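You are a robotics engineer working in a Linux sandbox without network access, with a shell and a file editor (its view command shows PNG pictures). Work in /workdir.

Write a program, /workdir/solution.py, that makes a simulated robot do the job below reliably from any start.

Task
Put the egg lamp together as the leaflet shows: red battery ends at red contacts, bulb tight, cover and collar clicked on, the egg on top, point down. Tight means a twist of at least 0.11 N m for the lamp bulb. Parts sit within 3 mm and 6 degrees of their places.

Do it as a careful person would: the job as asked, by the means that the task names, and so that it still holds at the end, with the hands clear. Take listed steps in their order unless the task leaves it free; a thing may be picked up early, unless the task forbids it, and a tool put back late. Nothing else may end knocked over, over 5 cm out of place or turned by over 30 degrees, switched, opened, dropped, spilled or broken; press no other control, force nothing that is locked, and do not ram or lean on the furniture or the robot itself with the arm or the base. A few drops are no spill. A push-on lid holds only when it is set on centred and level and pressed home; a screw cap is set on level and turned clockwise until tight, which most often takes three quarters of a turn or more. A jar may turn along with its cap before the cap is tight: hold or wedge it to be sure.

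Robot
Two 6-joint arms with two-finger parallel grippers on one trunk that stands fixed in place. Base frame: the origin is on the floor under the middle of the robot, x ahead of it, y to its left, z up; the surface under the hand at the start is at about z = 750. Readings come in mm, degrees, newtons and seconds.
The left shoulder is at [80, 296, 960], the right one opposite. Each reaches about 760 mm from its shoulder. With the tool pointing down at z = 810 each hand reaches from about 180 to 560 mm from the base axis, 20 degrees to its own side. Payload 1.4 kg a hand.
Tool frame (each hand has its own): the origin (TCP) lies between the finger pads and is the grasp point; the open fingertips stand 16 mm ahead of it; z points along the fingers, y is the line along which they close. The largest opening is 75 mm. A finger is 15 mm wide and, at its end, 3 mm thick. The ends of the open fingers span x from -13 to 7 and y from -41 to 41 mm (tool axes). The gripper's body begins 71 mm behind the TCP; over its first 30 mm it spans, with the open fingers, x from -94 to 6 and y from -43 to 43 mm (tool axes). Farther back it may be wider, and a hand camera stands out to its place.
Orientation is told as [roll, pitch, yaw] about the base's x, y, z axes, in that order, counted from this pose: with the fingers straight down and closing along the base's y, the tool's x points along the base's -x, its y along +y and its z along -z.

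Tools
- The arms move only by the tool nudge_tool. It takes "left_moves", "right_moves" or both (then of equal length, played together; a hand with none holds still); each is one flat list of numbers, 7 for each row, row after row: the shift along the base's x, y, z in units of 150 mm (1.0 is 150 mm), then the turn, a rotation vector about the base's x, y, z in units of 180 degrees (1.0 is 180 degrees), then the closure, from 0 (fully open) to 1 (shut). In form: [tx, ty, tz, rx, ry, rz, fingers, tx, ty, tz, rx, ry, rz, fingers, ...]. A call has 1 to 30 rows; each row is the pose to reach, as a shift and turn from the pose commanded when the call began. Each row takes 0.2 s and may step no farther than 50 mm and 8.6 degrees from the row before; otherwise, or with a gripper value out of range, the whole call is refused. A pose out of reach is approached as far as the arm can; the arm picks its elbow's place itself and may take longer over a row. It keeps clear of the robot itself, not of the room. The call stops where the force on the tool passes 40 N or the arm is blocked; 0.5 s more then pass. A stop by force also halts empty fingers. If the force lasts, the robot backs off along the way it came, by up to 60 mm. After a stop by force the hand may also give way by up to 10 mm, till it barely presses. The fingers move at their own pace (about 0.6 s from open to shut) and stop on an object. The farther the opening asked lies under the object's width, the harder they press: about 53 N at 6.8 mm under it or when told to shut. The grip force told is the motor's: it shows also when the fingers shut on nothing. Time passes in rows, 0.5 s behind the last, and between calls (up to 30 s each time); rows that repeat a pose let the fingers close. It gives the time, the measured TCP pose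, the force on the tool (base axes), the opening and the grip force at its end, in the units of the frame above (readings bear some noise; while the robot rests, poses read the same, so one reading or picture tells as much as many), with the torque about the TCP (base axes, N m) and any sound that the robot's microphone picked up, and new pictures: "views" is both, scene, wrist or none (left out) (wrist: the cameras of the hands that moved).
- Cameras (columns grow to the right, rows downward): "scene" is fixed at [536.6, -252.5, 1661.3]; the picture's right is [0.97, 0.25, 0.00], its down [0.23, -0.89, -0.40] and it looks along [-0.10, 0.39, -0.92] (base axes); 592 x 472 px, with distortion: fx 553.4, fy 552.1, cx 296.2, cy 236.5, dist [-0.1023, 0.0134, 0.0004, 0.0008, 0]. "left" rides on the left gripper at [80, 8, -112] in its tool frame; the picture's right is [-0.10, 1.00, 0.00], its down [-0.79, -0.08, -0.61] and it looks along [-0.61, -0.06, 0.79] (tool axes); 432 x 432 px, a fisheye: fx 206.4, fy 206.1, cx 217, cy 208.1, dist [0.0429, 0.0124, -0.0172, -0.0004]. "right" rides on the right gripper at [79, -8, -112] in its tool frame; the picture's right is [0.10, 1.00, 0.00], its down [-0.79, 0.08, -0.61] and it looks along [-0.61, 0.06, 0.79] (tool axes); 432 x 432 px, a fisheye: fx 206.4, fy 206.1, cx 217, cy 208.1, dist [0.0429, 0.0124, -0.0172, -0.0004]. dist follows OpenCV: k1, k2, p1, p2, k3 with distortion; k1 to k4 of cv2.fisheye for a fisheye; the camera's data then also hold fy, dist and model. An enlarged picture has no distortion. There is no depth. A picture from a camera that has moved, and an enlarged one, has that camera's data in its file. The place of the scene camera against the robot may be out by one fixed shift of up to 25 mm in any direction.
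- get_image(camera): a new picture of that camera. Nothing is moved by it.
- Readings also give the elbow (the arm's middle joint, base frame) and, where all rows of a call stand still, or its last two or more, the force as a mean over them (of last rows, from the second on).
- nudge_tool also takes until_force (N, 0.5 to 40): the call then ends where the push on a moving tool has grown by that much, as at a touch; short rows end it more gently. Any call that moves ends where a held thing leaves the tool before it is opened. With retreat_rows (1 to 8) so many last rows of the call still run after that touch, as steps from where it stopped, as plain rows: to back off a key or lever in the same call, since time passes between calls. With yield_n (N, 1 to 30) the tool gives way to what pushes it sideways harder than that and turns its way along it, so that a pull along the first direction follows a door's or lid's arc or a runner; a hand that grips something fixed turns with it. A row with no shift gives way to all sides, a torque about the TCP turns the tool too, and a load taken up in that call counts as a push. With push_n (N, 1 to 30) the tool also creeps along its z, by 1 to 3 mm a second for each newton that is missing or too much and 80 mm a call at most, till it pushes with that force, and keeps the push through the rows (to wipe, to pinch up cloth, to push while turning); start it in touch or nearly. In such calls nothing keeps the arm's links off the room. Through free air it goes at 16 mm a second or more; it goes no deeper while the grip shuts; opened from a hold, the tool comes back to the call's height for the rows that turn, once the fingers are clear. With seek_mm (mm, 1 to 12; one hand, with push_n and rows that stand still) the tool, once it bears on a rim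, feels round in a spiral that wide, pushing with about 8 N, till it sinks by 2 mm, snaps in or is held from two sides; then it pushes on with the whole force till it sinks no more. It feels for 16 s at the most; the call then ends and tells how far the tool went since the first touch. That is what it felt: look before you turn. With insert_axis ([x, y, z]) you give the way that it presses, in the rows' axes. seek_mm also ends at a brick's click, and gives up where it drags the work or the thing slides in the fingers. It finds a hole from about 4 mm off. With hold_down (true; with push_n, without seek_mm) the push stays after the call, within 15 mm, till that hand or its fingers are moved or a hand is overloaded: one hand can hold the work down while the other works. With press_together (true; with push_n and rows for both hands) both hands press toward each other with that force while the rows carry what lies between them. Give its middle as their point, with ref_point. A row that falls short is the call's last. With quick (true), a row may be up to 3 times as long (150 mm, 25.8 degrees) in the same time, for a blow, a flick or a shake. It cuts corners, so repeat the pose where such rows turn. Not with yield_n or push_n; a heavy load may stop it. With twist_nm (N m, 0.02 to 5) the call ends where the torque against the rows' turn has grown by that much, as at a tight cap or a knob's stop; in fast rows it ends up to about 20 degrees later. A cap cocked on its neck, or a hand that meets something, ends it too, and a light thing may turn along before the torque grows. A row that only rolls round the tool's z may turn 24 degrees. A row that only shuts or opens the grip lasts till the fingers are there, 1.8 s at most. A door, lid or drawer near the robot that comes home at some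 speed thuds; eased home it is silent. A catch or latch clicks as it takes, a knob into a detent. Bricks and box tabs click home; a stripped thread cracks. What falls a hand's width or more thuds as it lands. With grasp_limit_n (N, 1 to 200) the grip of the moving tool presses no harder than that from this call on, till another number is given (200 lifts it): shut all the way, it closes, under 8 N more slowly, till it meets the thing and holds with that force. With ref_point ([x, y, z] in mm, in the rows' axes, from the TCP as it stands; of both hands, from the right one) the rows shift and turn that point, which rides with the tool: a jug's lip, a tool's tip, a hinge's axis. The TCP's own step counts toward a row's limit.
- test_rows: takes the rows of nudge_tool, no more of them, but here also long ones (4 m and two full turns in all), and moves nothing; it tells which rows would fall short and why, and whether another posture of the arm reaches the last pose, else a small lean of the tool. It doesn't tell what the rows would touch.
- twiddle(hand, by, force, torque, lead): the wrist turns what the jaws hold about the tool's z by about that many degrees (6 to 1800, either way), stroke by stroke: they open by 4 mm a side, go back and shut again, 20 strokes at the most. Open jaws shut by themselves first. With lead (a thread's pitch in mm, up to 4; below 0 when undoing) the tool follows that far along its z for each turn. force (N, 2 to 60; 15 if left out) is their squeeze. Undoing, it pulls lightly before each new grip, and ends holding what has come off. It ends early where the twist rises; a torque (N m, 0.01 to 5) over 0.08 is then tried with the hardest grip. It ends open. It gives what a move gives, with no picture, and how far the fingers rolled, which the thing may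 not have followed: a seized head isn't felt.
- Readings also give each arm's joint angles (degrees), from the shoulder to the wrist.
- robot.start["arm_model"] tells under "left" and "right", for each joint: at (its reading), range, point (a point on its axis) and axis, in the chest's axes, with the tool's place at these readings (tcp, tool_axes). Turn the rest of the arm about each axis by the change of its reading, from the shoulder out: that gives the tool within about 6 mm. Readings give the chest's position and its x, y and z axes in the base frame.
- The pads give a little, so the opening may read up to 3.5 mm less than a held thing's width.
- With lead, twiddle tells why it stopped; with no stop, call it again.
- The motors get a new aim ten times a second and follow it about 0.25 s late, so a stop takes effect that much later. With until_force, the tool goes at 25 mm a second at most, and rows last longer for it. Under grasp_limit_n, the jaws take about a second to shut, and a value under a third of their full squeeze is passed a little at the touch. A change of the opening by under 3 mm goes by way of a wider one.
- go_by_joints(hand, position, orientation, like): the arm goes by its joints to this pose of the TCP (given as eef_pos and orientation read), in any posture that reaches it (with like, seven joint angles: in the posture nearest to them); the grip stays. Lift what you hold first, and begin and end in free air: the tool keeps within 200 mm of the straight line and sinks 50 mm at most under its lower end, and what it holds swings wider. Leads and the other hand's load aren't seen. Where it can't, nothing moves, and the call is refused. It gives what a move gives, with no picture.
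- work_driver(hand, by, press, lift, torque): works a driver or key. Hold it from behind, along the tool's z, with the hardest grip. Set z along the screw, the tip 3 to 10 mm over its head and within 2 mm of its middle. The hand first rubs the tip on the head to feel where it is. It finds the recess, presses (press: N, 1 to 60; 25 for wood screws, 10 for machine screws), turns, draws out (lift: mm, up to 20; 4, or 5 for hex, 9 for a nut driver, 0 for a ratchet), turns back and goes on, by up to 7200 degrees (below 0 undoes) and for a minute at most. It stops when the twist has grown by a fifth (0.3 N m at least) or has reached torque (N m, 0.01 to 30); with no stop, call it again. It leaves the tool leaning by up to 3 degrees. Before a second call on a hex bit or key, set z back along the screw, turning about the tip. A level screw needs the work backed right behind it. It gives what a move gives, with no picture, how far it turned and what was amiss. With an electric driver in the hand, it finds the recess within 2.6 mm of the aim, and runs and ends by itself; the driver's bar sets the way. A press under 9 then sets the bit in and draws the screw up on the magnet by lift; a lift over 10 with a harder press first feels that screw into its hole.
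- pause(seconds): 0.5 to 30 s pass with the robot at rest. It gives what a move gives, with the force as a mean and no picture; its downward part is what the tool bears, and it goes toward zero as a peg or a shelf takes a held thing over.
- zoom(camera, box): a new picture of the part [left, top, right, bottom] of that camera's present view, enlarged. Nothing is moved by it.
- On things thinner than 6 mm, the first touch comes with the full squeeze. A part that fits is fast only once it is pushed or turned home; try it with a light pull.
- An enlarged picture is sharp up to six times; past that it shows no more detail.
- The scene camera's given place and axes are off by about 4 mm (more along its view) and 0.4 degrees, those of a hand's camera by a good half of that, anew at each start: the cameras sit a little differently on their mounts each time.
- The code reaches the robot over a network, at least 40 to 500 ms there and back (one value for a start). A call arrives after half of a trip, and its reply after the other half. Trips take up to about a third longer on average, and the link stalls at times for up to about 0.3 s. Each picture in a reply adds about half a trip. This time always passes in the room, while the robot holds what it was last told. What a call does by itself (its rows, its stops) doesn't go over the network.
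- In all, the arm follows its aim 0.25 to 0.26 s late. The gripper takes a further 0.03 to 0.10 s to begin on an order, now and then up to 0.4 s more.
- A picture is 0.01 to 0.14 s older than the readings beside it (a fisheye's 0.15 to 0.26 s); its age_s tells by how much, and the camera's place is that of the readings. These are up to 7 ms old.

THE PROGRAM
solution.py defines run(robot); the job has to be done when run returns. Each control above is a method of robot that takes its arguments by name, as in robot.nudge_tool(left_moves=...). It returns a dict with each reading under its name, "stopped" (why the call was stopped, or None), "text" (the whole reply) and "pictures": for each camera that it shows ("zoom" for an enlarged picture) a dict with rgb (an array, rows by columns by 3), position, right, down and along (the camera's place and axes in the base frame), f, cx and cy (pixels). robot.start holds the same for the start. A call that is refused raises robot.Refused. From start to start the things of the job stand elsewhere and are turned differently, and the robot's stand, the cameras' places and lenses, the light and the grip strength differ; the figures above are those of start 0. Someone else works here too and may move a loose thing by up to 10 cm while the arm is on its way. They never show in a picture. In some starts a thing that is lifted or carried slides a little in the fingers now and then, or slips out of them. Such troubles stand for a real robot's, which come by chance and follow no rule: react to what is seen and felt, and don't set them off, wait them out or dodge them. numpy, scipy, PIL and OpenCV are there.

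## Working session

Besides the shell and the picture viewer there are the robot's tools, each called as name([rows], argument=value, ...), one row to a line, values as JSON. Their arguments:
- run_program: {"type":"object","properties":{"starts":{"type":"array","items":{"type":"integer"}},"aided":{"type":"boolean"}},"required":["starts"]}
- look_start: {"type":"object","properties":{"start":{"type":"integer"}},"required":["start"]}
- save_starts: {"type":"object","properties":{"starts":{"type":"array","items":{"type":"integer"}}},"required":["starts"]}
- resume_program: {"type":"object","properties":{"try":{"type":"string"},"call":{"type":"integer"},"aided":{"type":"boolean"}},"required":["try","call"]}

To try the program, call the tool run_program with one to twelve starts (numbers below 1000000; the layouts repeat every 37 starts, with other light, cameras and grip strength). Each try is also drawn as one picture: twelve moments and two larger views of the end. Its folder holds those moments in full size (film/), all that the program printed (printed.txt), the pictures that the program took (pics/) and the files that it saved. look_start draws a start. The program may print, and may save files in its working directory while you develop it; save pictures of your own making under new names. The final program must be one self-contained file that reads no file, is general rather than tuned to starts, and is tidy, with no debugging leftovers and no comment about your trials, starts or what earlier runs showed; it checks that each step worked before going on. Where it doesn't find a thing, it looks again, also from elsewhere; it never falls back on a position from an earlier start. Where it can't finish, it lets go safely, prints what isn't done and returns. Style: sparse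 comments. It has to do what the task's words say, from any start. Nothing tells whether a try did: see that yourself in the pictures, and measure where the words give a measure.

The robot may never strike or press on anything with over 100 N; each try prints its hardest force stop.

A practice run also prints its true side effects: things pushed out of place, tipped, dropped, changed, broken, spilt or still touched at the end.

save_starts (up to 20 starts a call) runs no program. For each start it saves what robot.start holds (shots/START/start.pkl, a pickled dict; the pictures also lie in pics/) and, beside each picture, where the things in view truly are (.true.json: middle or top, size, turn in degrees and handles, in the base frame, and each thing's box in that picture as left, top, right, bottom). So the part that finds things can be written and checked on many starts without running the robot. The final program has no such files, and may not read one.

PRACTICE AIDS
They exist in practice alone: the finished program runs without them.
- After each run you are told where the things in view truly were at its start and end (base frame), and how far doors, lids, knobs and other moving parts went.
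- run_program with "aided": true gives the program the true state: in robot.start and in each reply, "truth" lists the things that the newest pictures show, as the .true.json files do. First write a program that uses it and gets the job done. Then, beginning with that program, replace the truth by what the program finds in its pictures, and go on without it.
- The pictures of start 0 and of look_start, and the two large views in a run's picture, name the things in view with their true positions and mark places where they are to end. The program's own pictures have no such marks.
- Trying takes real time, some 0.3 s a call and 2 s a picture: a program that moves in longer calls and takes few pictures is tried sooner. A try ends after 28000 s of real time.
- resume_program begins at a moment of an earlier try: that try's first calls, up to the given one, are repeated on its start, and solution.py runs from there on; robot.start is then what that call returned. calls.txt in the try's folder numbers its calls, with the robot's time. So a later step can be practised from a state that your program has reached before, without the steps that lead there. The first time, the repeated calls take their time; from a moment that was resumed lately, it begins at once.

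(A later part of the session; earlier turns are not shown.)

```bash
cd /workdir && cat src/d_parts.py src/e_fit.py
```

```text
# ---------------------------------------------------------------- the things' shapes, in mm

TABLE = 750.0
BOARD_TOP = 8.0
EGG_RING = np.array([80.0, -100, 0])
PLATE = 26.0
SOCKET = np.array([42.0, 0, 0])
BOSS_TOP = 44.9
BAY_X, BAY_Y = -42.3, 22.1


def ring(r, z):
    return circle(r, z, r)[0]


def base_shape():
    solids = [Block((-85, -57.5, 0), (85, 57.5, PLATE), 2.5),
              Turned([(7.5, PLATE), (23.7, PLATE), (23.7, 41.5), (21.7, BOSS_TOP), (9.4, BOSS_TOP), (7.5, 41.9)],
                     [(21.7, BOSS_TOP), (9.4, BOSS_TOP)], SOCKET)]
    lines = []
    for bay in (1, -1):
        y = bay * BAY_Y
        minus, plus = np.array([BAY_X + bay * 8.1, y + 4.2, PLATE]), np.array([BAY_X - bay * 8.1, y, PLATE])
        for end in (1, -1):
            solids.append(Block((BAY_X + end * 26.7, y - 6.9, PLATE), (BAY_X + end * 28.9, y + 6.9, 48.5), drawn=end != bay))
            x = BAY_X + end * 17.1
            solids.append(Block((x - 1.6, y - 14, PLATE), (x + 1.6, y + 14, PLATE + 0.7)))
            lines.append([minus + (-5, end * 2.7, 0), minus + (5, end * 2.7, 0)])
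            lines.append([minus + (end * 5.3, -2, 0), minus + (end * 5.3, 2, 0)])
            for side in (1, -1):
                solids.append(Block((x - 1.6, y + side * 14, PLATE), (x + 1.6, y + side * 16.4, 39.5)))
                lines.append([plus + (side * 2, 1.07 + end * 1.43, 0), plus + (side * 5.5, 1.07 + end * 1.43, 0)])
                lines.append([plus + (end * 1.43, side * 2, 0), plus + (end * 1.43, side * 5.5, 0)])
    return Shape(solids, lines, 3.0, [("teal", [(x, y, PLATE) for x in (-76, 0, 76) for y in (-49, 49)])])


def board_shape():
    solids = [Block((-125, -155, 0), (125, 155, BOARD_TOP), 0.6), Block((-125, 147.4, BOARD_TOP), (125, 155, 30), 0.6),
              Turned([(7, 8), (10.5, 8), (10.5, 20), (7, 20)], [(10.5, 20), (7, 20)], (5, -110, 0)),
              Turned([(14, 8), (20.5, 8), (20.5, 21), (17.5, 21), (14, 17)], [(20.5, 21), (17.5, 21)], EGG_RING)]
    for x in (-97, -63):
        for y in (-133.2, -102.8, -73.2, -42.8):
            solids.append(Block((x - 1.6, y - 1.2, BOARD_TOP), (x + 1.6, y + 1.2, 24), drawn=False))
    return Shape(solids, step=4.0, paints=[("wood", [(x, y, BOARD_TOP) for x in (-110, -37, 37, 110) for y in (-140, -70, 0, 70, 135)])])


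def scale_shape():
    lines = [[(s * 85, -90, 16), (s * 85, 90, 16)] for s in (1, -1)] + [[(-65, s * 110, 16), (65, s * 110, 16)] for s in (1, -1)]
    return Shape([Block((-85, -110, 0), (85, 110, 16), drawn=False)], lines, 8.0, [("plain", ring(70, 18))])


def egg_shape():
    t = np.linspace(0, np.pi, 33)
    return Shape([Turned(np.c_[22.46 * np.sin(t) * (1 + 0.108 * np.cos(t)), 31 * np.cos(t)])], paints=[("plain", ring(15, 3))])


def turns(step, period=360, lean=0, height=0.0):
    """A way to rest, as (rotation, height of the middle) for every heading."""
    return [(rz(a) @ ry(lean), height) for a in np.arange(0, period, step)]


def upright(height, lean=0):
    return turns(360, 360, lean, height)


Kind = namedtuple("Kind", "shape rests step lean", defaults=(5.0, 5.0))
KINDS = {
    "board": Kind(board_shape(), [turns(5)], 10.0, 0.02),
    "base": Kind(base_shape(), [turns(8)], 6.0, 0.02),
    "scale": Kind(scale_shape(), [turns(7.5, 180)], 8.0, 0.02),
    "battery": Kind(Shape([Turned([(0, -25), (13, -25), (13, 23.2), (0, 23.2)], [(13, -25), (13, 7.5), (13, 23.2)]),
                           Turned([(0, 23.2), (3, 23.2), (3, 25), (0, 25)], drawn=False)],
                          paints=[("red", ring(8, 17)), ("plain", ring(6, -9))]),
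                    [turns(20, lean=90, height=15), upright(25) + upright(25, 180)], 4.0, 1.0),
    "cover": Kind(Shape([Block((-33.5, -43.5, -26), (33.5, 43.5, 7.8), 1.0), Block((-5.8, -20.3, 6), (5.8, 20.3, 26), 2.0)],
                        paints=[("plain", ring(28, 7))]),
                  [turns(15, 180, height=26)]),
    "collar": Kind(Shape([Turned([(28, -11), (28, 11), (18.1, 11), (12.5, 5), (12.5, 1), (24.3, 1), (24.3, -11)],
                                 [(28, 11), (18.1, 11), (12.5, 5)])], paints=[("red", ring(23, 10))]),
                   [upright(11)]),
    "lens": Kind(Shape([Turned([(23.5, -11), (23.5, 11), (18.15, 11), (18.15, 0.1), (0, 0.1), (0, -11)],
                               [(23.5, 11), (18.15, 11), (18.15, 0.1)])], paints=[("brass", ring(21, 10))]),
                 [upright(11)], 4.0),
    "chimney": Kind(Shape([Turned([(27, -39), (27, 39), (25.5, 39), (24.3, 35), (24.3, 28), (19, 28), (19, 25), (24.5, 25), (24.5, -39)],
                                  [(27, 39), (19, 28)])]),
                    [upright(39), turns(15, lean=90, height=27)]),
    "egg": Kind(egg_shape(), [upright(31), turns(30, lean=76, height=22)]),
    "bulb": Kind(Shape([Turned([(0, -26.5), (5.6, -26.5), (6.63, -25), (6.63, -8.2), (0, -8.2)]),
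                        Turned([(0, -8.2), (6.9, -8.2), (15, 3.1), (15, 18), (11.3, 24.85), (0, 26.5)])],
                       step=1.5, paints=[("plain", ring(8, 13))]),
                 [upright(26.5), turns(20, lean=80, height=14)], 4.0, 1.5),
}

FINGER = [(16, -7, 3.0), (-10.8, -28, 7.8), (-47, -66, 22.9), (-71, -90, 23.5)]


@lru_cache(None)
def hand_shape(width, whole=False):
    """The gripper in the tool's frame; the whole hand also has its motor and camera."""
    solids = [Block((-94, -50, -120), (8, 50, -66))]
    for s in (1, -1):
        for ends in zip(FINGER, FINGER[1:]):
            solids.append(Hull([(x, s * (width / 2 + y), z) for z, back, thick in ends
                                for x, y in ((6, 0), (6, thick), (back / 2, 0), (back / 2, 0.8 * thick), (back, 0), (back, 0.4 * thick))]))
    if whole:
        solids += [Block((-84, -40, -200), (-4, 40, -120)), Block((8, -15, -140), (62, 15, -112)), Block((62, -28, -148), (112, 28, -98))]
    return Shape(solids)


def finger_edges(width):
    w, lines = width / 2, []
    for s in (1, -1):
        lines += [[(6, s * (w + 3.1), 15), (6, s * (w + 7.8), -10.8)], [(6, s * (w + 7.8), -10.8), (6, s * (w + 22.9), -47)],
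                  [(5, s * w, 16), (-7, s * w, 16)], [(-7, s * w, 16), (-18, s * w, 0)]]
        lines += [[(6, s * (w + 0.2), 16), (6, s * (w + 2.3), 16)]] * 3
    return Shape([], lines)


# ---------------------------------------------------------------- fitting shapes to pictures

def sample(image, pixels):
    p = np.asarray(pixels, np.float32)
    flat = p.reshape(-1, 2)
    pad = -len(flat) % 256
    grid = np.r_[flat, np.zeros((pad, 2), np.float32)].reshape(-1, 256, 2)
    out = cv2.remap(image, grid, None, cv2.INTER_LINEAR, borderMode=cv2.BORDER_REPLICATE)
    return out.reshape(len(flat) + pad, -1)[:len(flat)].reshape(p.shape[:-1] + image.shape[2:])


def kept(make):
    """Compute a map of a view only once."""
    def get(view, *args):
        if (make, args) not in view.maps:
            view.maps[make, args] = make(view, *args).astype(np.float32)
        return view.maps[make, args]
    return get


def opponents(rgb):
    r, g, b = rgb[..., 0], rgb[..., 1], rgb[..., 2]
    return np.stack([(r + g + b) / 3, 1.6 * (r - g), 1.6 * (g - b)], -1)


def ramp(x, low, high):
    return np.clip((x - low) / (high - low), 0, 1)


@kept
def smooth(view):
    return cv2.GaussianBlur(view.rgb.astype(np.float32), (0, 0), 0.7) + 10.0


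@kept
def tones(view):
    """Log brightness, redness and yellowness; shadows barely change the last two."""
    return opponents(np.log(smooth(view)))


@kept
def open_part(view):
    """Where the picture shows the room and not the camera's own hand."""
    pixels = np.stack(np.meshgrid(*(np.arange(1.5, n, 4) for n in view.size)), -1)
    far = view.T[:3, 3] + 1500 * view.rays(pixels.reshape(-1, 2))
    mask = showing(view, far, view.screens).reshape(pixels.shape[:2]).astype(np.uint8)
    return cv2.resize(cv2.erode(mask, None), tuple(view.size), interpolation=cv2.INTER_NEAREST)


@kept
def colour(view, name):
    a, b = tones(view)[..., 1] - 0.07, tones(view)[..., 2] - 0.18
    share = {"teal": lambda: ramp(-a, 0.12, 0.3),
             "red": lambda: ramp(a - b, 0.45, 0.8),
             "brass": lambda: ramp(b - a, 0.2, 0.4),
             "wood": lambda: ramp(np.minimum(a, b), 0.1, 0.2),
             "plain": lambda: 1 - ramp(np.hypot(a, b), 0.2, 0.4)}[name]()
    return np.dstack([share * open_part(view), open_part(view)])


@kept
def grain(view, blur):
    """Edge direction as a doubled angle, of length 0 to 1 by the edge's strength."""
    gx, gy = (cv2.Sobel(tones(view), cv2.CV_32F, i, 1 - i, scale=0.125) for i in (1, 0))
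    xx, xy, yy = (gx * gx).sum(-1), (gx * gy).sum(-1), (gy * gy).sum(-1)
    field = np.dstack([xx - yy, 2 * xy]) * (open_part(view) / (xx + yy + 0.03 ** 2))[..., None]
    return np.dstack([cv2.GaussianBlur(field, (0, 0), blur), open_part(view)])


def showing(view, P, screens):
    """Which points lie in the picture and behind none of the screens (shape, pose)."""
    ok = view.inside(view.project(P), 3) & ((P - view.T[:3, 3]) @ view.T[:3, 2] > 10)
    for shape, T in screens:
        local, eye = apply(inv(T), P), apply(inv(T), view.T[:3, 3])
        near = ok & shape.bounds.hides(local, eye, 1.0)
        if near.any():
            ok[near] = ~shape.hides(local[near], eye, 1.0)
    return ok


def outline(view, shape, T, screens=()):
    P, tangent = shape.edges(apply(inv(T), view.T[:3, 3]))
    ok = showing(view, apply(T, P), list(screens) + view.screens)
    return P[ok], tangent[ok]


def normals(view, T, P, tangent):
    u = view.project(apply(T, P))
    t = unit(view.project(apply(T, P + 0.2 * tangent)) - u)
    return u, np.stack([-t[..., 1], t[..., 0]], -1)


def edge_offsets(view, u, n, sigma):
    """For each point: how far along its normal the nearest clear edge lies, and how surely."""
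    reach = math.ceil(2.5 * sigma + 2)
    d = np.arange(-reach, reach + 0.01, 0.5)
    t = np.c_[n[:, 1], -n[:, 0]]
    lines = u[:, None, None] + n[:, None, None] * d[:, None] + t[:, None, None] * np.array([-1.5, 0, 1.5])[:, None, None]
    values = sample(smooth(view), lines)
    values = opponents(values / values.mean((1, 2), keepdims=True))
    across = (np.gradient(values.mean(1), 0.5, axis=1) ** 2).sum(-1)
    along = (((values[:, 2] - values[:, 0]) / 3) ** 2).sum(-1)
    g = ndimage.gaussian_filter1d(np.sqrt(np.maximum(across - 2 * along, 0)), 1.0, axis=1)
    before, here, after = g[:, :-2], g[:, 1:-1], g[:, 2:]
    peak = (here >= before) & (here > after)
    at = d[1:-1] + 0.25 * (after - before) / np.maximum(2 * here - before - after, 1e-9) * peak
    clear = here ** 2 / (here ** 2 + 0.02 ** 2) * peak * np.exp(-0.5 * (at / sigma) ** 2)
    best = np.argmax(clear * np.sqrt(here), axis=1)[:, None]
    return np.take_along_axis(at, best, 1)[:, 0], np.take_along_axis(clear, best, 1)[:, 0]


def spread(shift, turn, axes=np.eye(3)):
    """Covariance of a pose known within so many mm and degrees along the given axes."""
    sd = np.r_[np.broadcast_to(shift, 3), np.broadcast_to(turn, 3)].astype(float)
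    A = np.kron(np.eye(2), axes)
    return A @ np.diag(sd ** 2) @ A.T


def difference(T, T0):
    return np.r_[T[:3, 3] - T0[:3, 3], rotvec(T[:3, :3] @ T0[:3, :3].T)]


def stepped(T, x):
    return pose(T[:3, 3] + x[:3], rot(x[3:]) @ T[:3, :3])


Fit = namedtuple("Fit", "score T information")


def refine(views, shape, T, doubt, slack, screens=(), expected=None):
    """Draw the shape's outline onto the pictures' edges, from about `slack` mm away."""
    expected = T if expected is None else expected
    prior = np.linalg.inv(doubt)
    widest = min(14.0, max(2.0, slack * np.mean([v.scale(T[:3, 3]) for v in views])))
    for sigma in np.geomspace(widest, 1.0, 2 + int(2 * math.log(widest))):
        shown = [(v,) + outline(v, shape, T, screens) for v in views]
        for _ in range(3):
            H, pull, sure = np.zeros((6, 6)), np.zeros(6), []
            for view, P, tangent in (s for s in shown if len(s[1]) > 5):
                u, n = normals(view, T, P, tangent)
                offset, weight = edge_offsets(view, u, n, sigma)
                W = apply(T, P)
                J = ((view.project(W[:, None] + 0.1 * np.eye(3)) - u[:, None]) * n[:, None]).sum(-1) * 10
                J = np.c_[J, np.cross(W - T[:3, 3], J) * math.pi / 180]
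                H += J.T @ (J * weight[:, None]) / 4
                pull += J.T @ (weight * offset) / 4
                sure.extend(weight)
            T = stepped(T, np.linalg.solve(H + prior, pull - prior @ difference(T, expected)))
    return Fit(float(np.sum(sure)) / max(len(sure), 30), T, H)


def paint_match(views, shape, R, places):
    """How well the shape's colours show, turned by R at each of the places."""
    match = np.ones(len(places))
    for name, points in shape.paints:
        P = np.float32(np.asarray(points) @ R.T)[:, None] + np.float32(places)
        total = sum(sample(colour(v, name), v.project(P)).mean(0) for v in views)
        match = np.minimum(match, total[:, 0] / np.maximum(total[:, 1], 0.3))
    return match


def edge_match(views, shape, R, places, step):
    """How well the shape's outline meets edges, turned by R at each of the places."""
    total, seen = np.zeros((2, len(places)))
    tiles = np.floor((places[:, :2] - places[:, :2].min(0)) / 110) @ [1, 100]
    for view in views:
        if not view.inside(view.project(places[::7]), -40).any():
            continue
        field = grain(view, max(1, round(0.6 * step * view.scale(places.mean(0)))))
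        for tile in np.unique(tiles):
            these = tiles == tile
            T = pose(places[these].mean(0), R)
            P, tangent = shape.edges(apply(inv(T), view.T[:3, 3]), 3.0)
            n = normals(view, T, P, tangent)[1]
            values = sample(field, view.project(np.float32(P @ R.T)[:, None] + np.float32(places[these])))
            total[these] += ((n[:, 0] ** 2 - n[:, 1] ** 2) @ values[..., 0] + 2 * n[:, 0] * n[:, 1] @ values[..., 1]) / len(P)
            seen[these] += values[..., 2].mean(0)
    return total / (seen + 0.25 * len(views))


def likely_poses(views, shape, turns, places, step, count):
    """The best few poses among the places (x, y and the ground's z) and turns (rotation, height)."""
    paint = np.array([paint_match(views, shape, R, places + UP * height) for R, height in turns])
    scores = np.full(paint.shape, -1.0)
    for i, (R, height) in enumerate(turns):
        these = paint[i] >= max(0.6 * paint.max(), 0.1)
        if these.any():
            scores[i, these] = paint[i, these] * edge_match(views, shape, R, places[these] + UP * height, step)
    poses = []
    while len(poses) < count and scores.max() > 0:
        i, j = np.unravel_index(scores.argmax(), scores.shape)
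        poses.append(pose(places[j] + UP * turns[i][1], turns[i][0]))
        alike = np.array([np.trace(R.T @ turns[i][0]) > 2.6 for R, _ in turns])
        scores[np.ix_(alike, np.linalg.norm(places - places[j], axis=1) < 2.5 * step)] = -1
    return poses


def best_fit(views, shape, guesses, doubt, slack, screens=(), expected=None, enough=0.75):
    best = Fit(0.0, None, None)
    for T in guesses:
        fit = refine(views, shape, T, doubt, slack, screens, expected)
        best = fit if fit.score > best.score else best
        if best.score > enough:
            break
    return best


def lattice(middle, reach, step):
    g = np.arange(-math.ceil(reach / step), math.ceil(reach / step) + 1) * step
    P = np.stack(np.meshgrid(g, g, [0.0]), -1).reshape(-1, 3)
    return np.asarray(middle, float) + P[np.linalg.norm(P, axis=1) <= reach + 0.5 * step]
```

```bash
cd /workdir && cat src/f_world.py src/g_see.py
```

```text
# ---------------------------------------------------------------- what is believed about things, cameras and arms

class Trouble(Exception):
    """A step went wrong in a way that another attempt may mend."""


def carry(point, pivot):
    """How a small shift and turn about `pivot` move a pose at `point`."""
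    A = np.eye(6)
    A[:3, 3:] = np.cross(np.eye(3), point - pivot).T * math.pi / 180
    return A


class Belief:
    """One Kalman filter over the things' poses and the errors of the arms and the scene camera."""

    FIT_ERROR = spread(0.25, 0.2)

    def __init__(self):
        self.slots, self.P = {}, np.zeros((0, 0))

    def blend(self, slot, share, doubt):
        """Keep a share of what is known about a slot and add new doubt."""
        self.P[slot] *= share
        self.P[:, slot] *= share
        self.P[slot, slot] += doubt

    def reset(self, member, doubt):
        if member not in self.slots:
            self.slots[member] = slice(len(self.P), len(self.P) + len(doubt))
            self.P = linalg.block_diag(self.P, doubt)
        self.blend(self.slots[member], 0.0, doubt)

    def relative(self, thing, eye):
        """How the state bears on the thing's pose as that eye sees it, and how unsure that pose is."""
        J = np.zeros((6, len(self.P)))
        J[:, self.slots[thing]] = np.eye(6)
        J[:, self.slots[eye]] = -eye.lever(thing.T[:3, 3])
        return J, J @ self.P @ J.T + self.FIT_ERROR

    def update(self, thing, eye, fit):
        J, doubt = self.relative(thing, eye)
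        K = np.linalg.solve(doubt, J @ self.P).T
        self.P -= K @ (doubt - np.linalg.inv(np.linalg.inv(doubt) + fit.information)) @ K.T
        self.P = (self.P + self.P.T) / 2
        seen = inv(eye.camera()) @ fit.T
        for _ in range(3 if norm(difference(fit.T, thing.T)) > 5 else 1):
            step = K @ difference(eye.camera() @ seen, thing.T)
            for member, slot in self.slots.items():
                member.absorb(step[slot])


class Thing:
    def __init__(self, name):
        self.name, self.kind, self.shape = name, KINDS[name], KINDS[name].shape
        self.T = None

    def absorb(self, step):
        if self.T is not None:
            self.T = stepped(self.T, step)

    def doubt(self, shift, turn):
        lean = min(self.kind.lean, turn)
        return spread((shift, shift, min(shift, 3 * self.kind.lean)), (lean, lean, turn))

    def skin(self):
        return apply(self.T, self.shape.skin)


class Eye:
    """A camera whose pictures are given the pose that it is believed to have."""

    def __init__(self, robot, name):
        self.robot, self.name = robot, name
        self.lens = View(robot.start["pictures"][name])

    def snap(self):
        return self.place(View(self.robot.get_image(camera=self.name)["pictures"][self.name]))

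    def zoom(self, points):
        self.lens.T = self.camera()
        u = np.clip(self.lens.project(points), 0, self.lens.size)
        half = int(np.clip(np.ptp(u, axis=0).max() / 2 + 12, 38, 125))
        x, y = np.clip((u.min(0) + u.max(0)) / 2, half, self.lens.size - half).astype(int).tolist()
        reply = self.robot.zoom(camera=self.name, box=[x - half, y - half, x + half, y + half])
        return self.place(View(reply["pictures"]["zoom"]))


class SceneCamera(Eye):
    def __init__(self, robot):
        super().__init__(robot, "scene")
        self.T = self.lens.T

    def camera(self):
        return self.T

    def absorb(self, step):
        self.T = stepped(self.T, step)

    def lever(self, point):
        return carry(point, self.T[:3, 3])

    def place(self, view):
        view.T = self.T
        return view


class Arm(Eye):
    """An arm driven by true tool poses; `errors` holds its joint offsets, its shift and its present play."""

    PLAY = spread(1.2, 0.25)
    UNKNOWN = linalg.block_diag(np.diag(np.array([2.0, 4, 5, 5, 3, 4, 25, 25, 25]) ** 2), PLAY)

    def __init__(self, robot, name):
        super().__init__(robot, name)
        self.errors = np.zeros(15)
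        self.load, self.grasp, self.opening = None, None, 75.0
        self.note(robot.start)
        self.command = self.reading
        self.given_mount = inv(self.reading) @ self.lens.T
        self.mount = self.given_mount
        self.last_seen_from = self.T

    def note(self, reply):
        R = Rotation.from_euler("xyz", reply[self.name + "_orientation"], degrees=True).as_matrix()
        self.reading = pose(reply[self.name + "_eef_pos"], R @ FINGERS_DOWN)
        self.width = reply[self.name + "_width"]
        self.force = np.array(reply[self.name + "_wrist_force"], float)
        return reply

    def true(self, reading):
        T = forward(self.name, inverse(self.name, reading) + self.errors[:6])
        return stepped(shifted(T, self.errors[6:9]), self.errors[9:])

    def joints_for(self, T):
        return inverse(self.name, shifted(stepped(T, -self.errors[9:]), -self.errors[6:9])) - self.errors[:6]

    def room(self, T):
        """Degrees left to the nearest joint limit or to a straight elbow."""
        q = self.joints_for(T)
        return min((q - JOINT_MIN).min(), (JOINT_MAX - q).min(), q[2] + self.errors[2] - JOINT_MIN[2])

    @property
    def T(self):
        return self.true(self.reading)

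    @property
    def aim(self):
        return self.true(self.command)

    def camera(self):
        return self.T @ self.mount

    def absorb(self, step):
        self.errors += step

    def lever(self, point):
        points, axes, T = chain(self.name, inverse(self.name, self.reading) + self.errors[:6])
        point = point - self.errors[6:9]
        joints = np.c_[np.cross(axes, point - points) * math.pi / 180, axes].T
        return np.c_[joints, np.eye(6)[:, :3], carry(point, T[:3, 3])]

    def place(self, view):
        self.reading = view.given @ inv(self.given_mount)
        view.T = self.camera()
        view.screens = [(hand_shape(round(self.width)), self.T)]
        if self.load:
            self.load.T = self.T @ self.grasp
        return view

    def play(self, readings, rest=0, may_stop=False, **options):
        """Send poses, as the motors are to read them, then `rest` rows that stand still."""
        todo = list(readings) + readings[-1:] * rest
        while todo:
            now, todo = todo[:30], todo[30:]
            rows = [np.r_[difference(T, self.command) / np.repeat([150, 180], 3), 1 - self.opening / 75] for T in now]
            reply = self.note(self.robot.nudge_tool(**{self.name + "_moves": np.ravel(rows).tolist()}, **options))
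            self.command = self.reading if reply["stopped"] else now[-1]
            if reply["stopped"] and not may_stop:
                raise Trouble(reply["stopped"])
            if reply["stopped"]:
                break
        return reply

    def slide(self, *way, step=8.0, **options):
        """Move the tool along straight lines, `step` mm to a row."""
        poses = [self.aim]
        for B in way:
            A = poses[-1]
            d = difference(B, A)
            n = 1 + int(max(norm(d[:3]) / step, norm(d[3:]) / min(0.6 * step, 7)))
            poses += [between(A, B, (i + 1) / n) for i in range(n)]
        if min(self.room(T) for T in poses[1:]) < -4:
            raise Trouble("a pose is out of reach")
        return self.play([forward(self.name, self.joints_for(T)) for T in poses[1:]], **options)

    def swing(self, A, B, step):
        """Readings along the straight way in joint space between two tool poses."""
        a, b = self.joints_for(A), self.joints_for(B)
        probes = [forward(self.name, q) for q in np.linspace(a, b, 7)]
        d = np.array([difference(Q, P) for P, Q in zip(probes, probes[1:])]) * 6
        n = 1 + int(max(np.linalg.norm(d[:, :3], axis=1).max() / step, np.linalg.norm(d[:, 3:], axis=1).max() / min(0.5 * step, 7.5)))
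        return [forward(self.name, q) for q in np.linspace(a, b, n + 1)[1:]]

    def open(self, width, rest=2):
        self.load, self.opening = None, min(width, 75.0)
        return self.play([self.command], rest)

    def close(self, force):
        self.opening = 0.0
        return self.play([self.command], 3, grasp_limit_n=force)


# ---------------------------------------------------------------- looking

def levelled(T):
    return pose([T[0, 3], T[1, 3], TABLE], rz(yaw_of(T)))


def heading(hand, point):
    d = point - shoulder(hand)
    return math.degrees(math.atan2(d[1], d[0]))


def span(hand, points):
    return np.linalg.norm((points - shoulder(hand))[..., :2], axis=-1)


class Watcher:
    """Keeps track of where the things and the hands truly are."""

    def __init__(self, robot):
        self.robot, self.belief = robot, Belief()
        self.scene, self.left, self.right = SceneCamera(robot), Arm(robot, "left"), Arm(robot, "right")
        self.board, self.base, self.scale = Thing("board"), Thing("base"), Thing("scale")
        self.parts = [Thing(n) for n in ("collar", "battery", "battery", "lens", "cover", "chimney", "egg", "bulb")]
        self.mounted = {}
        self.table_edge = None
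        self.belief.reset(self.scene, spread(10, 0.4))
        for arm in (self.left, self.right):
            self.belief.reset(arm, Arm.UNKNOWN)

    def others(self, *but):
        return [t for t in [self.board, self.base, self.scale] + self.parts if t.T is not None and t not in but]

    def screens(self, thing):
        return [(t.shape, t.T) for t in self.others(thing)]

    def ground(self, middle, reach, step):
        """A lattice of places on the table and the board."""
        P = lattice([middle[0], middle[1], TABLE], reach, step)
        if self.board.T is not None:
            inset = ([125, 155] - abs(apply(inv(self.board.T), P)[:, :2])).min(1)
            P[:, 2] += BOARD_TOP * ramp(inset, -20, 5)
        return P

    def put(self, thing, T, doubt):
        thing.T = T
        self.belief.reset(thing, doubt)

    def fade_play(self, arm):
        """An arm's play is new once it has moved some way."""
        d = difference(arm.T, arm.last_seen_from)
        share = math.exp(-(norm(d[:3]) + 3 * norm(d[3:]) + 3) / 150)
        arm.last_seen_from = arm.T
        first = self.belief.slots[arm].start + 9
        self.belief.blend(slice(first, first + 6), share, (1 - share ** 2) * Arm.PLAY)
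        arm.errors[9:] *= share

    def sight(self, eye, view, thing, guesses=()):
        """Find the thing about where it is expected in that view and learn from it."""
        doubt = self.belief.relative(thing, eye)[1]
        reach = 3 * math.sqrt(np.linalg.eigvalsh(doubt[:3, :3]).max())
        step = max(reach / 8, 2.5 / view.scale(thing.T[:3, 3]))
        guesses = guesses or likely_poses([view], thing.shape, [(thing.T[:3, :3], 0)], lattice(thing.T[:3, 3], reach, step), step, 2)
        fit = best_fit([view], thing.shape, guesses + [thing.T], doubt, min(2 * step, 6), self.screens(thing), thing.T)
        if fit.score < 0.5 or difference(fit.T, thing.T) @ np.linalg.solve(doubt, difference(fit.T, thing.T)) > 36:
            return False
        self.belief.update(thing, eye, fit)
        eye.place(view)
        return True

    def search(self, thing, views, middle, reach):
        """Seek the thing within `reach` of a place, in each way that it can rest."""
        kind, best = thing.kind, Fit(0.0, None, None)
        places = self.ground(middle, reach, kind.step)
        for other in self.others(thing, self.board):
            places = places[other.shape.bounds.distance(apply(inv(other.T), places + 12 * UP)) > 0]
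        for rest in kind.rests:
            guesses = likely_poses(views, thing.shape, rest, places, kind.step, 5)
            fit = best_fit(views, thing.shape, guesses, thing.doubt(10, 10) + spread(3, 0.3), kind.step, self.screens(thing), enough=0.7)
            best = fit if fit.score > best.score else best
            if best.score > 0.7:
                break
        if best.score > 0.45:
            self.put(thing, levelled(best.T) if kind.lean < 0.1 else best.T, thing.doubt(3, 4))
        return best.score > 0.45

    def find_board(self, view):
        """The board fixes the frame in which everything else is placed."""
        kind = self.board.kind
        guesses = likely_poses([view], kind.shape, kind.rests[0], self.ground((450, 0), 450, kind.step), kind.step, 12)
        fit = best_fit([view], kind.shape, guesses, spread(15, (0.4, 0.4, 10)), kind.step)
        if fit.score > 0.55:
            self.put(self.board, levelled(fit.T), spread(0.02, 0.01))
            self.scene.T = self.board.T @ inv(fit.T) @ self.scene.T
            self.sight(self.scene, self.scene.place(view), self.board)
        return fit.score > 0.55

    def find_table_edge(self, views):
        """The table's edge runs somewhere in front of the board."""
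        line = Shape([], [[(-150, 0, 0), (400, 0, 0)]], 12.0)
        places = apply(self.board.T, np.outer(np.arange(150, 350, 4), [0, -1, 0]))
        slants = [(self.board.T[:3, :3] @ rz(a), 0) for a in np.arange(-30, 31, 1.5)]
        fit = best_fit(views, line, likely_poses(views, line, slants, places, 4, 4), spread((5, 5, 1), (0.1, 0.1, 2)), 4)
        self.table_edge = fit.T if fit.score > 0.35 else self.board.T @ pose((0, -165, 0))

    def align_fingers(self, arm, views):
        """Correct where the camera sits on the hand, from the fingers' edges."""
        for view in views:
            view.T, view.screens = arm.given_mount, []
        shape = finger_edges(75)
        places = np.concatenate([lattice(UP * z, 10, 1) for z in range(-8, 9, 2)])
        guesses = likely_poses(views, shape, upright(0), places, 1, 4)
        fit = best_fit(views, shape, guesses, spread(4, 0.05), 1.5, expected=pose())
        if fit.score > 0.45:
            arm.mount = inv(fit.T) @ arm.given_mount
        return fit.score > 0.45

    def register(self, arm, view):
        """Learn the arm's errors from the board, even where they are still large."""
        arm.place(view)
        self.fade_play(arm)
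        arm.place(view)
        shape, T = self.board.shape, self.board.T
        slants = [(rot([a, b, c]) @ T[:3, :3], 0) for a in (-6, 0, 6) for b in (-6, 0, 6) for c in range(-9, 10, 3)]
        places = np.concatenate([lattice(T[:3, 3] + unit(T[:3, 3] - view.T[:3, 3]) * d, 80, 6) for d in (-24, 0, 24)])
        fit = best_fit([view], shape, likely_poses([view], shape, slants, places, 6, 6) + [T], spread(30, 5), 8, self.screens(self.board))
        return fit.score > 0.5 and self.sight(arm, view, self.board, [fit.T])

    def look(self, arm, thing, view=None):
        """Measure the thing afresh with the hand's camera; False if it is not about where it was."""
        self.fade_play(arm)
        self.belief.blend(self.belief.slots[thing], 1.0, thing.doubt(2.5, 1.5))
        return self.sight(arm, arm.place(view) if view else arm.zoom(thing.skin()), thing)

    def look_at_load(self, arm, view=None):
        """Measure how the thing lies in the fingers; False if it isn't there."""
        thing = arm.load
        view = arm.place(view) if view else arm.zoom(apply(arm.T @ arm.grasp, thing.shape.skin))
        R = arm.T[:3, :3]
        doubt = spread((4, 0.5, 4), (1, 8, 1), R)
        fit = refine([view], thing.shape, thing.T, doubt, 2.0, self.screens(thing))
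        if fit.score < 0.75:
            slants = [(rot(R[:, 1] * a) @ thing.T[:3, :3], 0) for a in range(-24, 25, 4)]
            places = thing.T[:3, 3] + lattice((0, 0, 0), 14, 1) @ R[:, [0, 2, 1]].T
            other = best_fit([view], thing.shape, likely_poses([view], thing.shape, slants, places, 1, 5), doubt, 1.5, self.screens(thing), thing.T)
            fit = other if other.score > fit.score else fit
        if fit.score > 0.45:
            arm.grasp, thing.T = inv(arm.T) @ fit.T, fit.T
        return fit.score > 0.45
```

```bash
cd /workdir && cat src/h_plan.py src/i_job.py exp/harness.py exp/e5.py
```

```text
# ---------------------------------------------------------------- planning grips and ways

# `point` of the thing comes to lie at `pad` of the tool, with the fingertips no lower than `floor`.
Grip = namedtuple("Grip", "width point pad floor force spins", defaults=(range(0, 360, 10),))
GRIPS = {
    "battery": [Grip(26, (0, 0, 0), (-0.5, 0, 10), -99, 30)],
    "cover": [Grip(11.6, (0, 0, 18), (-2, 0, 8), 10.5, 200, (90, 270)), Grip(40.6, (0, 0, 18), (-2, 0, 8), 10.5, 200, (0, 180))],
    "bulb": [Grip(30, (0, 0, 10), (0, 0, 6), -99, 15)],
    "chimney": [Grip(54, (0, 0, 24), (-3, 0, 5), -99, 30)],
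    "lens": [Grip(47, (0, 0, 6), (-1, 0, 11.5), 1.5, 25)],
    "collar": [Grip(56, (0, 0, 3), (-2, 0, 8), -7, 25)],
    "egg": [Grip(45, (0, 0, 3), (-3, 0, 6), -99, 10)],
}
BOSS_GRIP = Grip(47.4, SOCKET + 34 * UP, (-1, 0, 10), PLATE + 2.5, 200)
POST_GRIPS = [Grip(3, (BAY_X + x, y, 34), (-0.5, 0, 11), PLATE + 2.5, 200) for x in (-17.1, 17.1) for y in (-37.3, 37.3)]
RISE = {"battery": 30, "cover": 32, "bulb": 20, "chimney": 27, "lens": 19, "collar": 19, "egg": 20, "base": 0}

Stand = namedtuple("Stand", "cost hold opening")
Transfer = namedtuple("Transfer", "cost arm grip pick")


def hold_pose(grip, lean, spin):
    """The tool's pose in the frame of the thing that it holds."""
    R = rz(spin) @ ry(-lean) @ FINGERS_DOWN
    p = grip.point - R @ grip.pad
    lowest = p[2] + min(R[2] @ corner for corner in ((6, 0, 16), (-7, 0, 16), (-28, 0, -11)))
    return pose(p + UP * max(0.0, grip.floor - lowest), R)


def backed(T, by):
    return shifted(T, -by * T[:3, 2])


def stand_off(thing, hold):
    """How far the tool must draw back for its fingertips to be clear of the thing."""
    skin = apply(inv(hold), thing.shape.skin)
    return 24 - skin[(abs(skin[:, 0]) < 20) & (abs(skin[:, 1]) < 45), 2].min(initial=0)


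def tilt_of(tool):
    return math.degrees(math.acos(np.clip(-tool[2, 2], -1, 1)))


class Planner(Watcher):
    """Chooses grips and free ways among the things."""

    def gap(self, points, *ignored):
        """The least distance from the points to the table and the things, up to 30 mm."""
        least = min(30.0, points[:, 2].min() - TABLE)
        for thing in self.others(*ignored):
            local = apply(inv(thing.T), points)
            local = local[thing.shape.bounds.distance(local) < least]
            if len(local):
                least = min(least, thing.shape.distance(local).min())
        return least

    def best_stand(self, arm, thing, T, grip, holds, bound=99.0):
        """The best of the holds for taking or leaving the thing at pose T, if any is feasible."""
        ranked = []
        for hold in holds:
            tool = T @ hold
            if tilt_of(tool) < 85 and arm.room(tool) > 3:
                away = [tool, shifted(tool, RISE[thing.name] * UP), backed(tool, stand_off(thing, hold))]
                room = min(arm.room(P) for P in away)
                slope = math.degrees(math.asin(tool[2, 1]))
                cost = ((tilt_of(tool) - 10) / 18) ** 2 + (slope / 15) ** 2 + (max(0, 25 - room) / 15) ** 2
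                if room > 3:
                    ranked.append((cost + (arm.joints_for(tool)[5] / 120) ** 2, hold, away))
        best, was = Stand(bound, None, None), thing.T
        thing.T = T
        for cost, hold, (tool, risen, drawn) in sorted(ranked, key=lambda r: r[0]):
            if cost >= best.cost:
                break
            for opening in (min(75, round(grip.width + 18)), round(grip.width + 6)):
                skin = hand_shape(opening, True).skin
                gap = self.gap(np.concatenate([apply(P, skin) for P in (tool, between(tool, drawn, 0.3), drawn)]))
                if gap > 1.0 and cost + (max(0, 8 - gap) / 4) ** 2 < best.cost:
                    best = Stand(cost + (max(0, 8 - gap) / 4) ** 2, hold, opening)
        thing.T = was
        return best if best.hold is not None else None

    def transfer(self, thing, source, goal, arms, leans=range(-130, 131, 10)):
        """The best way for one of the arms to carry the thing between two poses in one grip."""
        best = Transfer(99.0, None, None, None)
        for arm in arms:
            for grip in GRIPS[thing.name]:
                for lean in sorted(leans, key=lambda a: abs(a - 10)):
                    holds = [hold_pose(grip, lean, spin) for spin in grip.spins]
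                    pick = self.best_stand(arm, thing, source, grip, holds, best.cost)
                    leave = pick and self.best_stand(arm, thing, goal, grip, holds, best.cost - pick.cost)
                    if leave:
                        best = Transfer(pick.cost + leave.cost, arm, grip, pick)
        return best

    def raised(self, arm, T, level):
        """The tool lifted to a level, and drawn in or tipped where it doesn't reach so high."""
        T = shifted(T, UP * max(0.0, level - T[2, 3]))
        out = rz(heading(arm.name, T[:3, 3]))
        for _ in range(30):
            q = arm.joints_for(T)
            if min(q[2], q[2] + arm.errors[2]) < JOINT_MIN[2]:
                T = shifted(T, -8 * out[:, 0])
            elif abs(q[3]) > JOINT_MAX[3]:
                T = stepped(T, np.r_[0, 0, 0, -2 * np.sign(q[3]) * out[:, 1]])
        return T

    def free_way(self, arm, goal, step):
        """Readings along the lowest way to the goal that keeps clear of everything."""
        skin = hand_shape(round(arm.width if arm.load else max(arm.width, arm.opening)), True).skin
        if arm.load:
            skin = np.r_[skin, apply(arm.grasp, arm.load.shape.skin)]
        ends = [(T, self.gap(apply(T, skin), arm.load)) for T in (arm.aim, goal)]
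        for level in np.arange(min(arm.aim[2, 3], goal[2, 3]) - 1, max(goal[2, 3], 1020), 15):
            corners = [arm.aim, self.raised(arm, arm.aim, level), self.raised(arm, goal, level), goal]
            legs = [arm.swing(A, B, step) for A, B in zip(corners, corners[1:])]
            way = [reading for leg in legs for reading in leg + leg[-1:] * (len(leg) > 1)]
            probes = (arm.true(P) for A, B in zip(corners, corners[1:]) for P in arm.swing(A, B, 12))
            if all(self.gap(apply(P, skin), arm.load) >= min([20] + [gap - 1.5 + 0.2 * norm(P[:2, 3] - T[:2, 3]) for T, gap in ends])
                   for P in probes):
                break
        return way

    def travel(self, arm, goal, rest=3):
        return arm.play(self.free_way(arm, goal, 22 if arm.load else 38), rest)

    def viewpoint(self, arm, target, distance, spin=0, tilt=0):
        """A high tool pose whose camera sees the target above the fingers."""
        for tilt in range(tilt, 70, 3):
            R = rz(heading(arm.name, target)) @ ry(-tilt) @ rz(spin) @ FINGERS_DOWN
            T = pose(target - distance * R @ unit([-0.2, 0, 1]) - R @ arm.mount[:3, 3], R)
            T[2, 3] = max(T[2, 3], TABLE + 165)
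            while self.gap(apply(T, hand_shape(75, True).skin), arm.load) < 30:
                T[2, 3] += 20
            if arm.room(T) > 4:
                break
        return T


# ---------------------------------------------------------------- the job

PARKED = {"left": np.array([-30.0, -3, 108, 70, 90, -50]), "right": np.array([-25.0, -3, 108, 70, 90, -50])}


class Lost(Trouble):
    def __init__(self, thing):
        super().__init__("the %s is not where it was" % thing.name)
        self.thing = thing


class Job(Planner):

    def park(self, arm):
        goal = arm.true(forward(arm.name, PARKED[arm.name]))
        if norm(difference(goal, arm.aim)) > 15:
            self.travel(arm, goal, 0)

    def use(self, arm):
        self.park(self.left if arm is self.right else self.right)

    def calibrate(self, arm):
        """Look at the board from several postures; returns the views that could be placed."""
        middle, beside = self.board.T[:3, 3], apply(self.board.T, (130, -70, 0))
        if arm is self.left:
            stops = [(middle, 330, 0, 0), (middle, 270, 70, 0), (middle, 300, 0, 25), (middle, 270, -70, 0)]
        else:
            stops = [(middle, 330, 0, 0), (middle, 270, -70, 0), (beside, 300, 0, 25), (beside, 270, 60, 0)]
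        stops += [(middle, 350, 35, 10), (middle, 350, -35, 10), (middle, 280, 0, 0)]
        self.use(arm)
        waiting, placed, fingers, aligned = [View(self.robot.start["pictures"][arm.name])], [], [], False
        for i, stop in enumerate(stops):
            if i > 3 and len(placed) > 3:
                break
            self.travel(arm, self.viewpoint(arm, *stop), 4)
            waiting.append(arm.snap())
            if not aligned or i < 2:
                fingers.append(arm.zoom(apply(arm.T, finger_edges(75).skin) [[0, 1, 14, 15]]))
                aligned = i > 0 and self.align_fingers(arm, fingers)
            if aligned:
                placed += [view for view in waiting if self.register(arm, view) and (self.base.T is None or self.sight(arm, view, self.base) or True)]
                waiting = []
        if len(placed) < 3:
            raise Trouble("the %s hand's camera does not find the board" % arm.name)
        return placed[-4:]

    def survey(self):
        for arm in (self.left, self.right):
            self.park(arm)
        view = self.scene.snap()
        if not self.find_board(view):
            raise Trouble("the board is not in sight")
        middle = self.board.T[:3, 3]
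        self.search(self.base, [view], middle, 480)
        views = self.calibrate(self.left)
        near = self.calibrate(self.right) + [self.scene.place(view)]
        self.find_table_edge(near)
        self.search(self.scale, near[-3:], apply(self.board.T, (450, -50, 0)), 220)
        for part in self.parts:
            self.search(part, views + near, middle, 380)

    def settle(self, arm, T, within=0.6, tries=3):
        """Bring the tool to a nearby pose, making up for the joints' friction."""
        for _ in range(tries):
            d = difference(T, arm.T)
            if norm(d[:3]) < within and norm(d[3:]) < 2 * within:
                break
            arm.command = arm.reading
            arm.slide(T, step=4, rest=3)

    def take(self, arm, thing, grip, stand):
        """Close the fingers on the thing, following it by sight."""
        self.use(arm)
        planned, back = thing.T, stand_off(thing, stand.hold)
        arm.opening = stand.opening
        self.travel(arm, backed(thing.T @ stand.hold, back))
        if not self.look(arm, thing):
            raise Lost(thing)
        moved = difference(thing.T, planned)
        if norm(moved[:3]) > 8 or norm(moved[3:]) > 10:
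            raise Trouble("the %s has moved" % thing.name)
        T = thing.T @ stand.hold
        arm.slide(backed(T, back - 4), backed(T, back - 5), T, step=6, rest=3)
        if not self.look(arm, thing):
            raise Lost(thing)
        self.settle(arm, thing.T @ stand.hold, 1.0)
        arm.close(grip.force)
        if not -5 < arm.width - grip.width < 3:
            raise Trouble("the fingers missed the %s" % thing.name)
        arm.load, arm.grasp = thing, inv(stand.hold)

    def release(self, arm, opening):
        thing, hold = arm.load, inv(arm.grasp)
        arm.command = arm.reading
        self.put(thing, arm.T @ arm.grasp, thing.doubt(1, 2))
        arm.open(opening)
        arm.slide(backed(arm.aim, stand_off(thing, hold)), step=6, rest=2)

    def base_gaps(self, places, yaws, ignored):
        """How far the base would be from the things around it and from the table's edge."""
        points = [t.skin() for t in self.others(self.base, *self.mounted, *ignored)]
        points = np.concatenate([P[P[:, 2] < TABLE + 45] for P in points] + [apply(self.table_edge, np.outer(np.arange(-200, 600, 10), [1, 0, 0]) + (0, 8, 0))])
        points = np.unique((points[:, :2] / 4).round(), axis=0) * 4
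        points = points[np.linalg.norm(points - places[:, :2].mean(0), axis=1) < 330]
        local = ((points @ [1, 1j]) - (places[:, :2] @ [1, 1j])[:, None]) * np.exp(-1j * np.radians(yaws))[..., None]
        x, y = abs(local.real) - 85, abs(local.imag) - 57.5
        gaps = (np.hypot(np.maximum(x, 0), np.maximum(y, 0)) + np.minimum(np.maximum(x, y), 0)).min(1)
        return np.minimum(gaps, apply(inv(self.table_edge), places)[:, 1] - 60)

    def base_cost(self, places, yaw):
        socket, bays = places + rz(yaw) @ SOCKET, places + rz(yaw)[:, 0] * BAY_X
        return (np.maximum(span("right", socket) - 420, 0) / 25) ** 2 + (np.maximum(span("right", bays) - 450, 0) / 50) ** 2

    def base_way(self, ignored):
        """A way over the table that brings the base within easy reach, as poses about 5 mm apart."""
        start, yaw = self.base.T[:3, 3], yaw_of(self.base.T)
        places = lattice(apply(self.board.T, (230, -130, 0)), 150, 10)
        goals = []
        for turn in range(-180, 181, 15):
            gaps = self.base_gaps(places, np.array(yaw + turn), ignored)
            costs = self.base_cost(places, yaw + turn) + abs(turn) / 60 + span("left", places) / 100 - np.minimum(gaps, 30) / 12
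            goals += [(c, turn, p) for c, p in zip(costs[gaps > 12], places[gaps > 12])]
        first = self.base_gaps(start[None], np.array(yaw), ignored)[0]
        t = np.linspace(0, 1, 21)
        for _, turn, goal in sorted(goals, key=lambda g: g[0])[:150:3]:
            ways = []
            for via in lattice((start + goal) / 2, 60, 30):
                for early, late in ((0, 1), (0, 0.5), (0.25, 0.75), (0.5, 1)):
                    P = np.outer((1 - t) ** 2, start) + np.outer(2 * t * (1 - t), via) + np.outer(t * t, goal)
                    yaws = yaw + turn * ramp(t, early, late)
                    spare = (self.base_gaps(P, yaws, ignored) - np.minimum(first - 1 + 20 * t, 6))[1:].min()
                    ways.append((min(spare, 6) - norm(via - (start + goal) / 2) / 60 - (1 - late + early), spare, P, yaws))
            _, spare, P, yaws = max(ways, key=lambda w: w[0])
            if spare > 0:
                return [pose(p, rz(a)) for p, a in zip(P, yaws)]
        raise Trouble("there is no room to draw the base nearer")

    def drag_base(self, way, grips):
        """Slide the base as far along the way as one grip allows; False if no grip reaches it."""
        arm, base, options = self.right, self.base, []
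        for grip in grips:
            for hold in (hold_pose(grip, lean, spin) for lean in range(0, 60, 5) for spin in grip.spins):
                count = next((i for i, T in enumerate(way) if arm.room(backed(T @ hold, 20)) < 4 or arm.room(T @ hold) < 4), len(way))
                stand = count > len(way) / 4 and self.best_stand(arm, base, base.T, grip, [hold])
                if stand:
                    options.append((stand.cost + 8 * (1 - count / len(way)), grip, stand, count))
        for _, grip, stand, count in sorted(options, key=lambda o: o[0]):
            skin = hand_shape(stand.opening, True).skin
            count = next((i for i, T in enumerate(way[:count]) if self.gap(apply(T @ stand.hold, skin), base) < 4), count)
            if count > len(way) / 4:
                self.take(arm, base, grip, stand)
                arm.slide(*[T @ stand.hold for T in way[1:count]], step=10, rest=2)
                self.release(arm, stand.opening)
                self.put(base, levelled(base.T), base.doubt(6, 5))
                if not self.look(arm, base, arm.snap()):
                    raise Lost(base)
                return True
        return False

    def refind(self, thing):
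        """Seek a thing that has moved, first near its old place and then from other viewpoints."""
        middle = (self.board if thing.T is None else thing).T[:3, 3].copy()
        middle[2], thing.T = TABLE, None
        arm = min((self.left, self.right), key=lambda a: span(a.name, middle))
        self.use(arm)
        views = []
        for spin, reach in ((-30, 0), (30, 150), (0, 420)):
            self.travel(arm, self.viewpoint(arm, middle, 280, spin))
            views.append(arm.snap())
            if reach and self.search(thing, views + [self.scene.snap()], middle, reach):
                return
        raise Trouble("the %s is not to be found" % thing.name)

    def draw_base_near(self):
        for _ in range(6):
            try:
                way = self.base_way([])
                now, then = (self.base_cost(T[None, :3, 3], yaw_of(T))[0] for T in (way[0], way[-1]))
                if now < then + 1:
                    return
                if not self.drag_base(way, [BOSS_GRIP]):
                    pull = -rz(heading("right", self.base.T[:3, 3]))[:, 0]
                    self.drag_base([shifted(self.base.T, pull * d) for d in range(0, 71, 10)], POST_GRIPS)
            except Lost as lost:
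                self.refind(lost.thing)


import pickle, time, builtins, traceback
np.set_printoptions(precision=1,suppress=True,linewidth=220)
_lf=open(globals().get('OUT','out.txt'),'w');_t0=time.time();DRAW=globals().get('DRAW')
def log(*a): builtins.print(*a,file=_lf,flush=True)
class Rec:
    def __init__(s,robot):
        global RB;RB=s
        s.robot=robot;s.log=[];s.Refused=robot.Refused;s.start=robot.start;s.truth={};s.n=-1;s.job=None
        s.add('start',{},robot.start);s.board=s.truth.get('board')
    def add(s,name,kw,r):
        s.n+=1
        d={k:v for k,v in r.items() if k!='pictures'}
        d['pictures']={c:{k:(v if k!='rgb' else cv2.imencode('.png',np.asarray(v,np.uint8))[1]) for k,v in p.items()} for c,p in r.get('pictures',{}).items()}
        if DRAW is None:
            with open('log.pkl','ab') as f:pickle.dump((name,kw,d),f)
        new={}
        for t in r.get('truth') or []: new.setdefault({'white duck egg':'egg','boiled egg':'x'}.get(t['name'],t['name'].split()[-1]),[]).append(t)
        if r.get('pictures'): s.truth.update(new)
    def __getattr__(s,name):
        def f(**kw):
            r=getattr(s.robot,name)(**kw);s.add(name,kw,r)
            if name in('twiddle','pause'): log(s.n,name,kw,extra(r))
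            return r
        return f
def extra(r):
    return ' | '.join(l for l in r['text'].split('\n') if not l.startswith(('left_','right_','chest','clock','left joints','right joints')) and l.strip())
def told(th,T=None):
    "believed minus true centre, true tilt and yaw"
    J=RB.job;T=th.T if T is None else T
    if not RB.board or th.name not in RB.truth or T is None or J.board.T is None:return ''
    b=RB.board[0];A=pose(b['centre'][:2]+[750],rz(b['yaw']))@inv(J.board.T);T=A@T
    p=T[:3,3]+UP*{'base':24.5,'board':15,'scale':9}.get(th.name,0);t=min(RB.truth[th.name],key=lambda t:norm(p-t['centre']))
    return f"|err {p-t['centre']} tilt {angle(T[:3,2],UP):.1f} true {t['centre']} t{t['tilt']} y{t['yaw']}"
def patch(cls,name,after):
    old=getattr(cls,name)
    def f(*a,**k):
        r=old(*a,**k);after(r,*a,**k);return r
    setattr(cls,name,f)
_refine=refine;FITS=[]
def refine(views,shape,T,doubt,slack,screens=(),expected=None):
    f=_refine(views,shape,T,doubt,slack,screens,expected);FITS.append((f,views,shape,screens,T if expected is None else expected,[(v.T,v.screens) for v in views]));return f
def fits(tag):
    if not FITS:return 'nofit'
    f,views,shape,screens,T,st=max(FITS,key=lambda f:f[0].score);sc=sorted((round(g[0].score,2) for g in FITS),reverse=True)[:3];FITS.clear()
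    if DRAW: DRAW(RB.n,tag+f' {f.score:.2f}',views,st,shape,f.T,screens)
    return f'{sc} d{difference(f.T,T)}'
def on_play(r,arm,readings,rest=0,may_stop=False,**k):
    log(RB.n,f"t{r['clock']:.0f}/{time.time()-_t0:.0f}",arm.name[0],len(readings),'at',arm.T[:3,3],'q',arm.joints_for(arm.T).round().astype(int),'lag',difference(arm.reading,readings[-1]),'F',arm.force,'w',arm.width,r[arm.name+'_gripper_force'],k or '',extra(r)[:300])
patch(Arm,'play',on_play)
patch(Watcher,'sight',lambda r,s,eye,view,th,*a,**k:log('  ',RB.n,'sight',eye.name,th.name,r,fits('sight '+th.name),told(th)))
patch(Watcher,'search',lambda r,s,th,*a,**k:log('  ',RB.n,'search',th.name,r,fits('search '+th.name),told(th)))
patch(Watcher,'look_at_load',lambda r,s,arm,*a,**k:log('  ',RB.n,'load',r,fits('load'),'in hand',arm.grasp[:3,3],(arm.grasp[:3,2]*57.3),told(arm.load) if arm.load else ''))
patch(Watcher,'align_fingers',lambda r,s,arm,*a:log('  ',RB.n,'fingers',arm.name,r,fits('fingers')))
patch(Watcher,'find_table_edge',lambda r,s,*a:log('  ',RB.n,'edge',fits('edge'),yaw_of(s.table_edge),s.table_edge[:2,3].sum()))
patch(Watcher,'register',lambda r,s,arm,v:log('  ',RB.n,'register',r,fits('reg'),arm.errors))
patch(Planner,'transfer',lambda r,s,th,*a,**k:log('   transfer',th.name,round(r.cost,2),r.arm and (r.arm.name,r.grip.width,round(r.pick.cost,2),'lean',round(tilt_of(r.pick.hold)),r.pick.opening)))
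_init=Watcher.__init__
def _i(s,*a):RB.job=s;_init(s,*a)
Watcher.__init__=_i
_run=globals().get('run')
def run(robot):
    rb=Rec(robot)
    try: (globals().get('experiment') or _run)(rb)
    except Exception: log(traceback.format_exc());builtins.print(traceback.format_exc()[-600:])
    log('END',RB.n,round(time.time()-_t0))
def experiment(robot):
    j=Job(robot);j.survey()
    j.draw_base_near()
    log('base',told(j.base),span('right',apply(j.base.T,SOCKET)))
```

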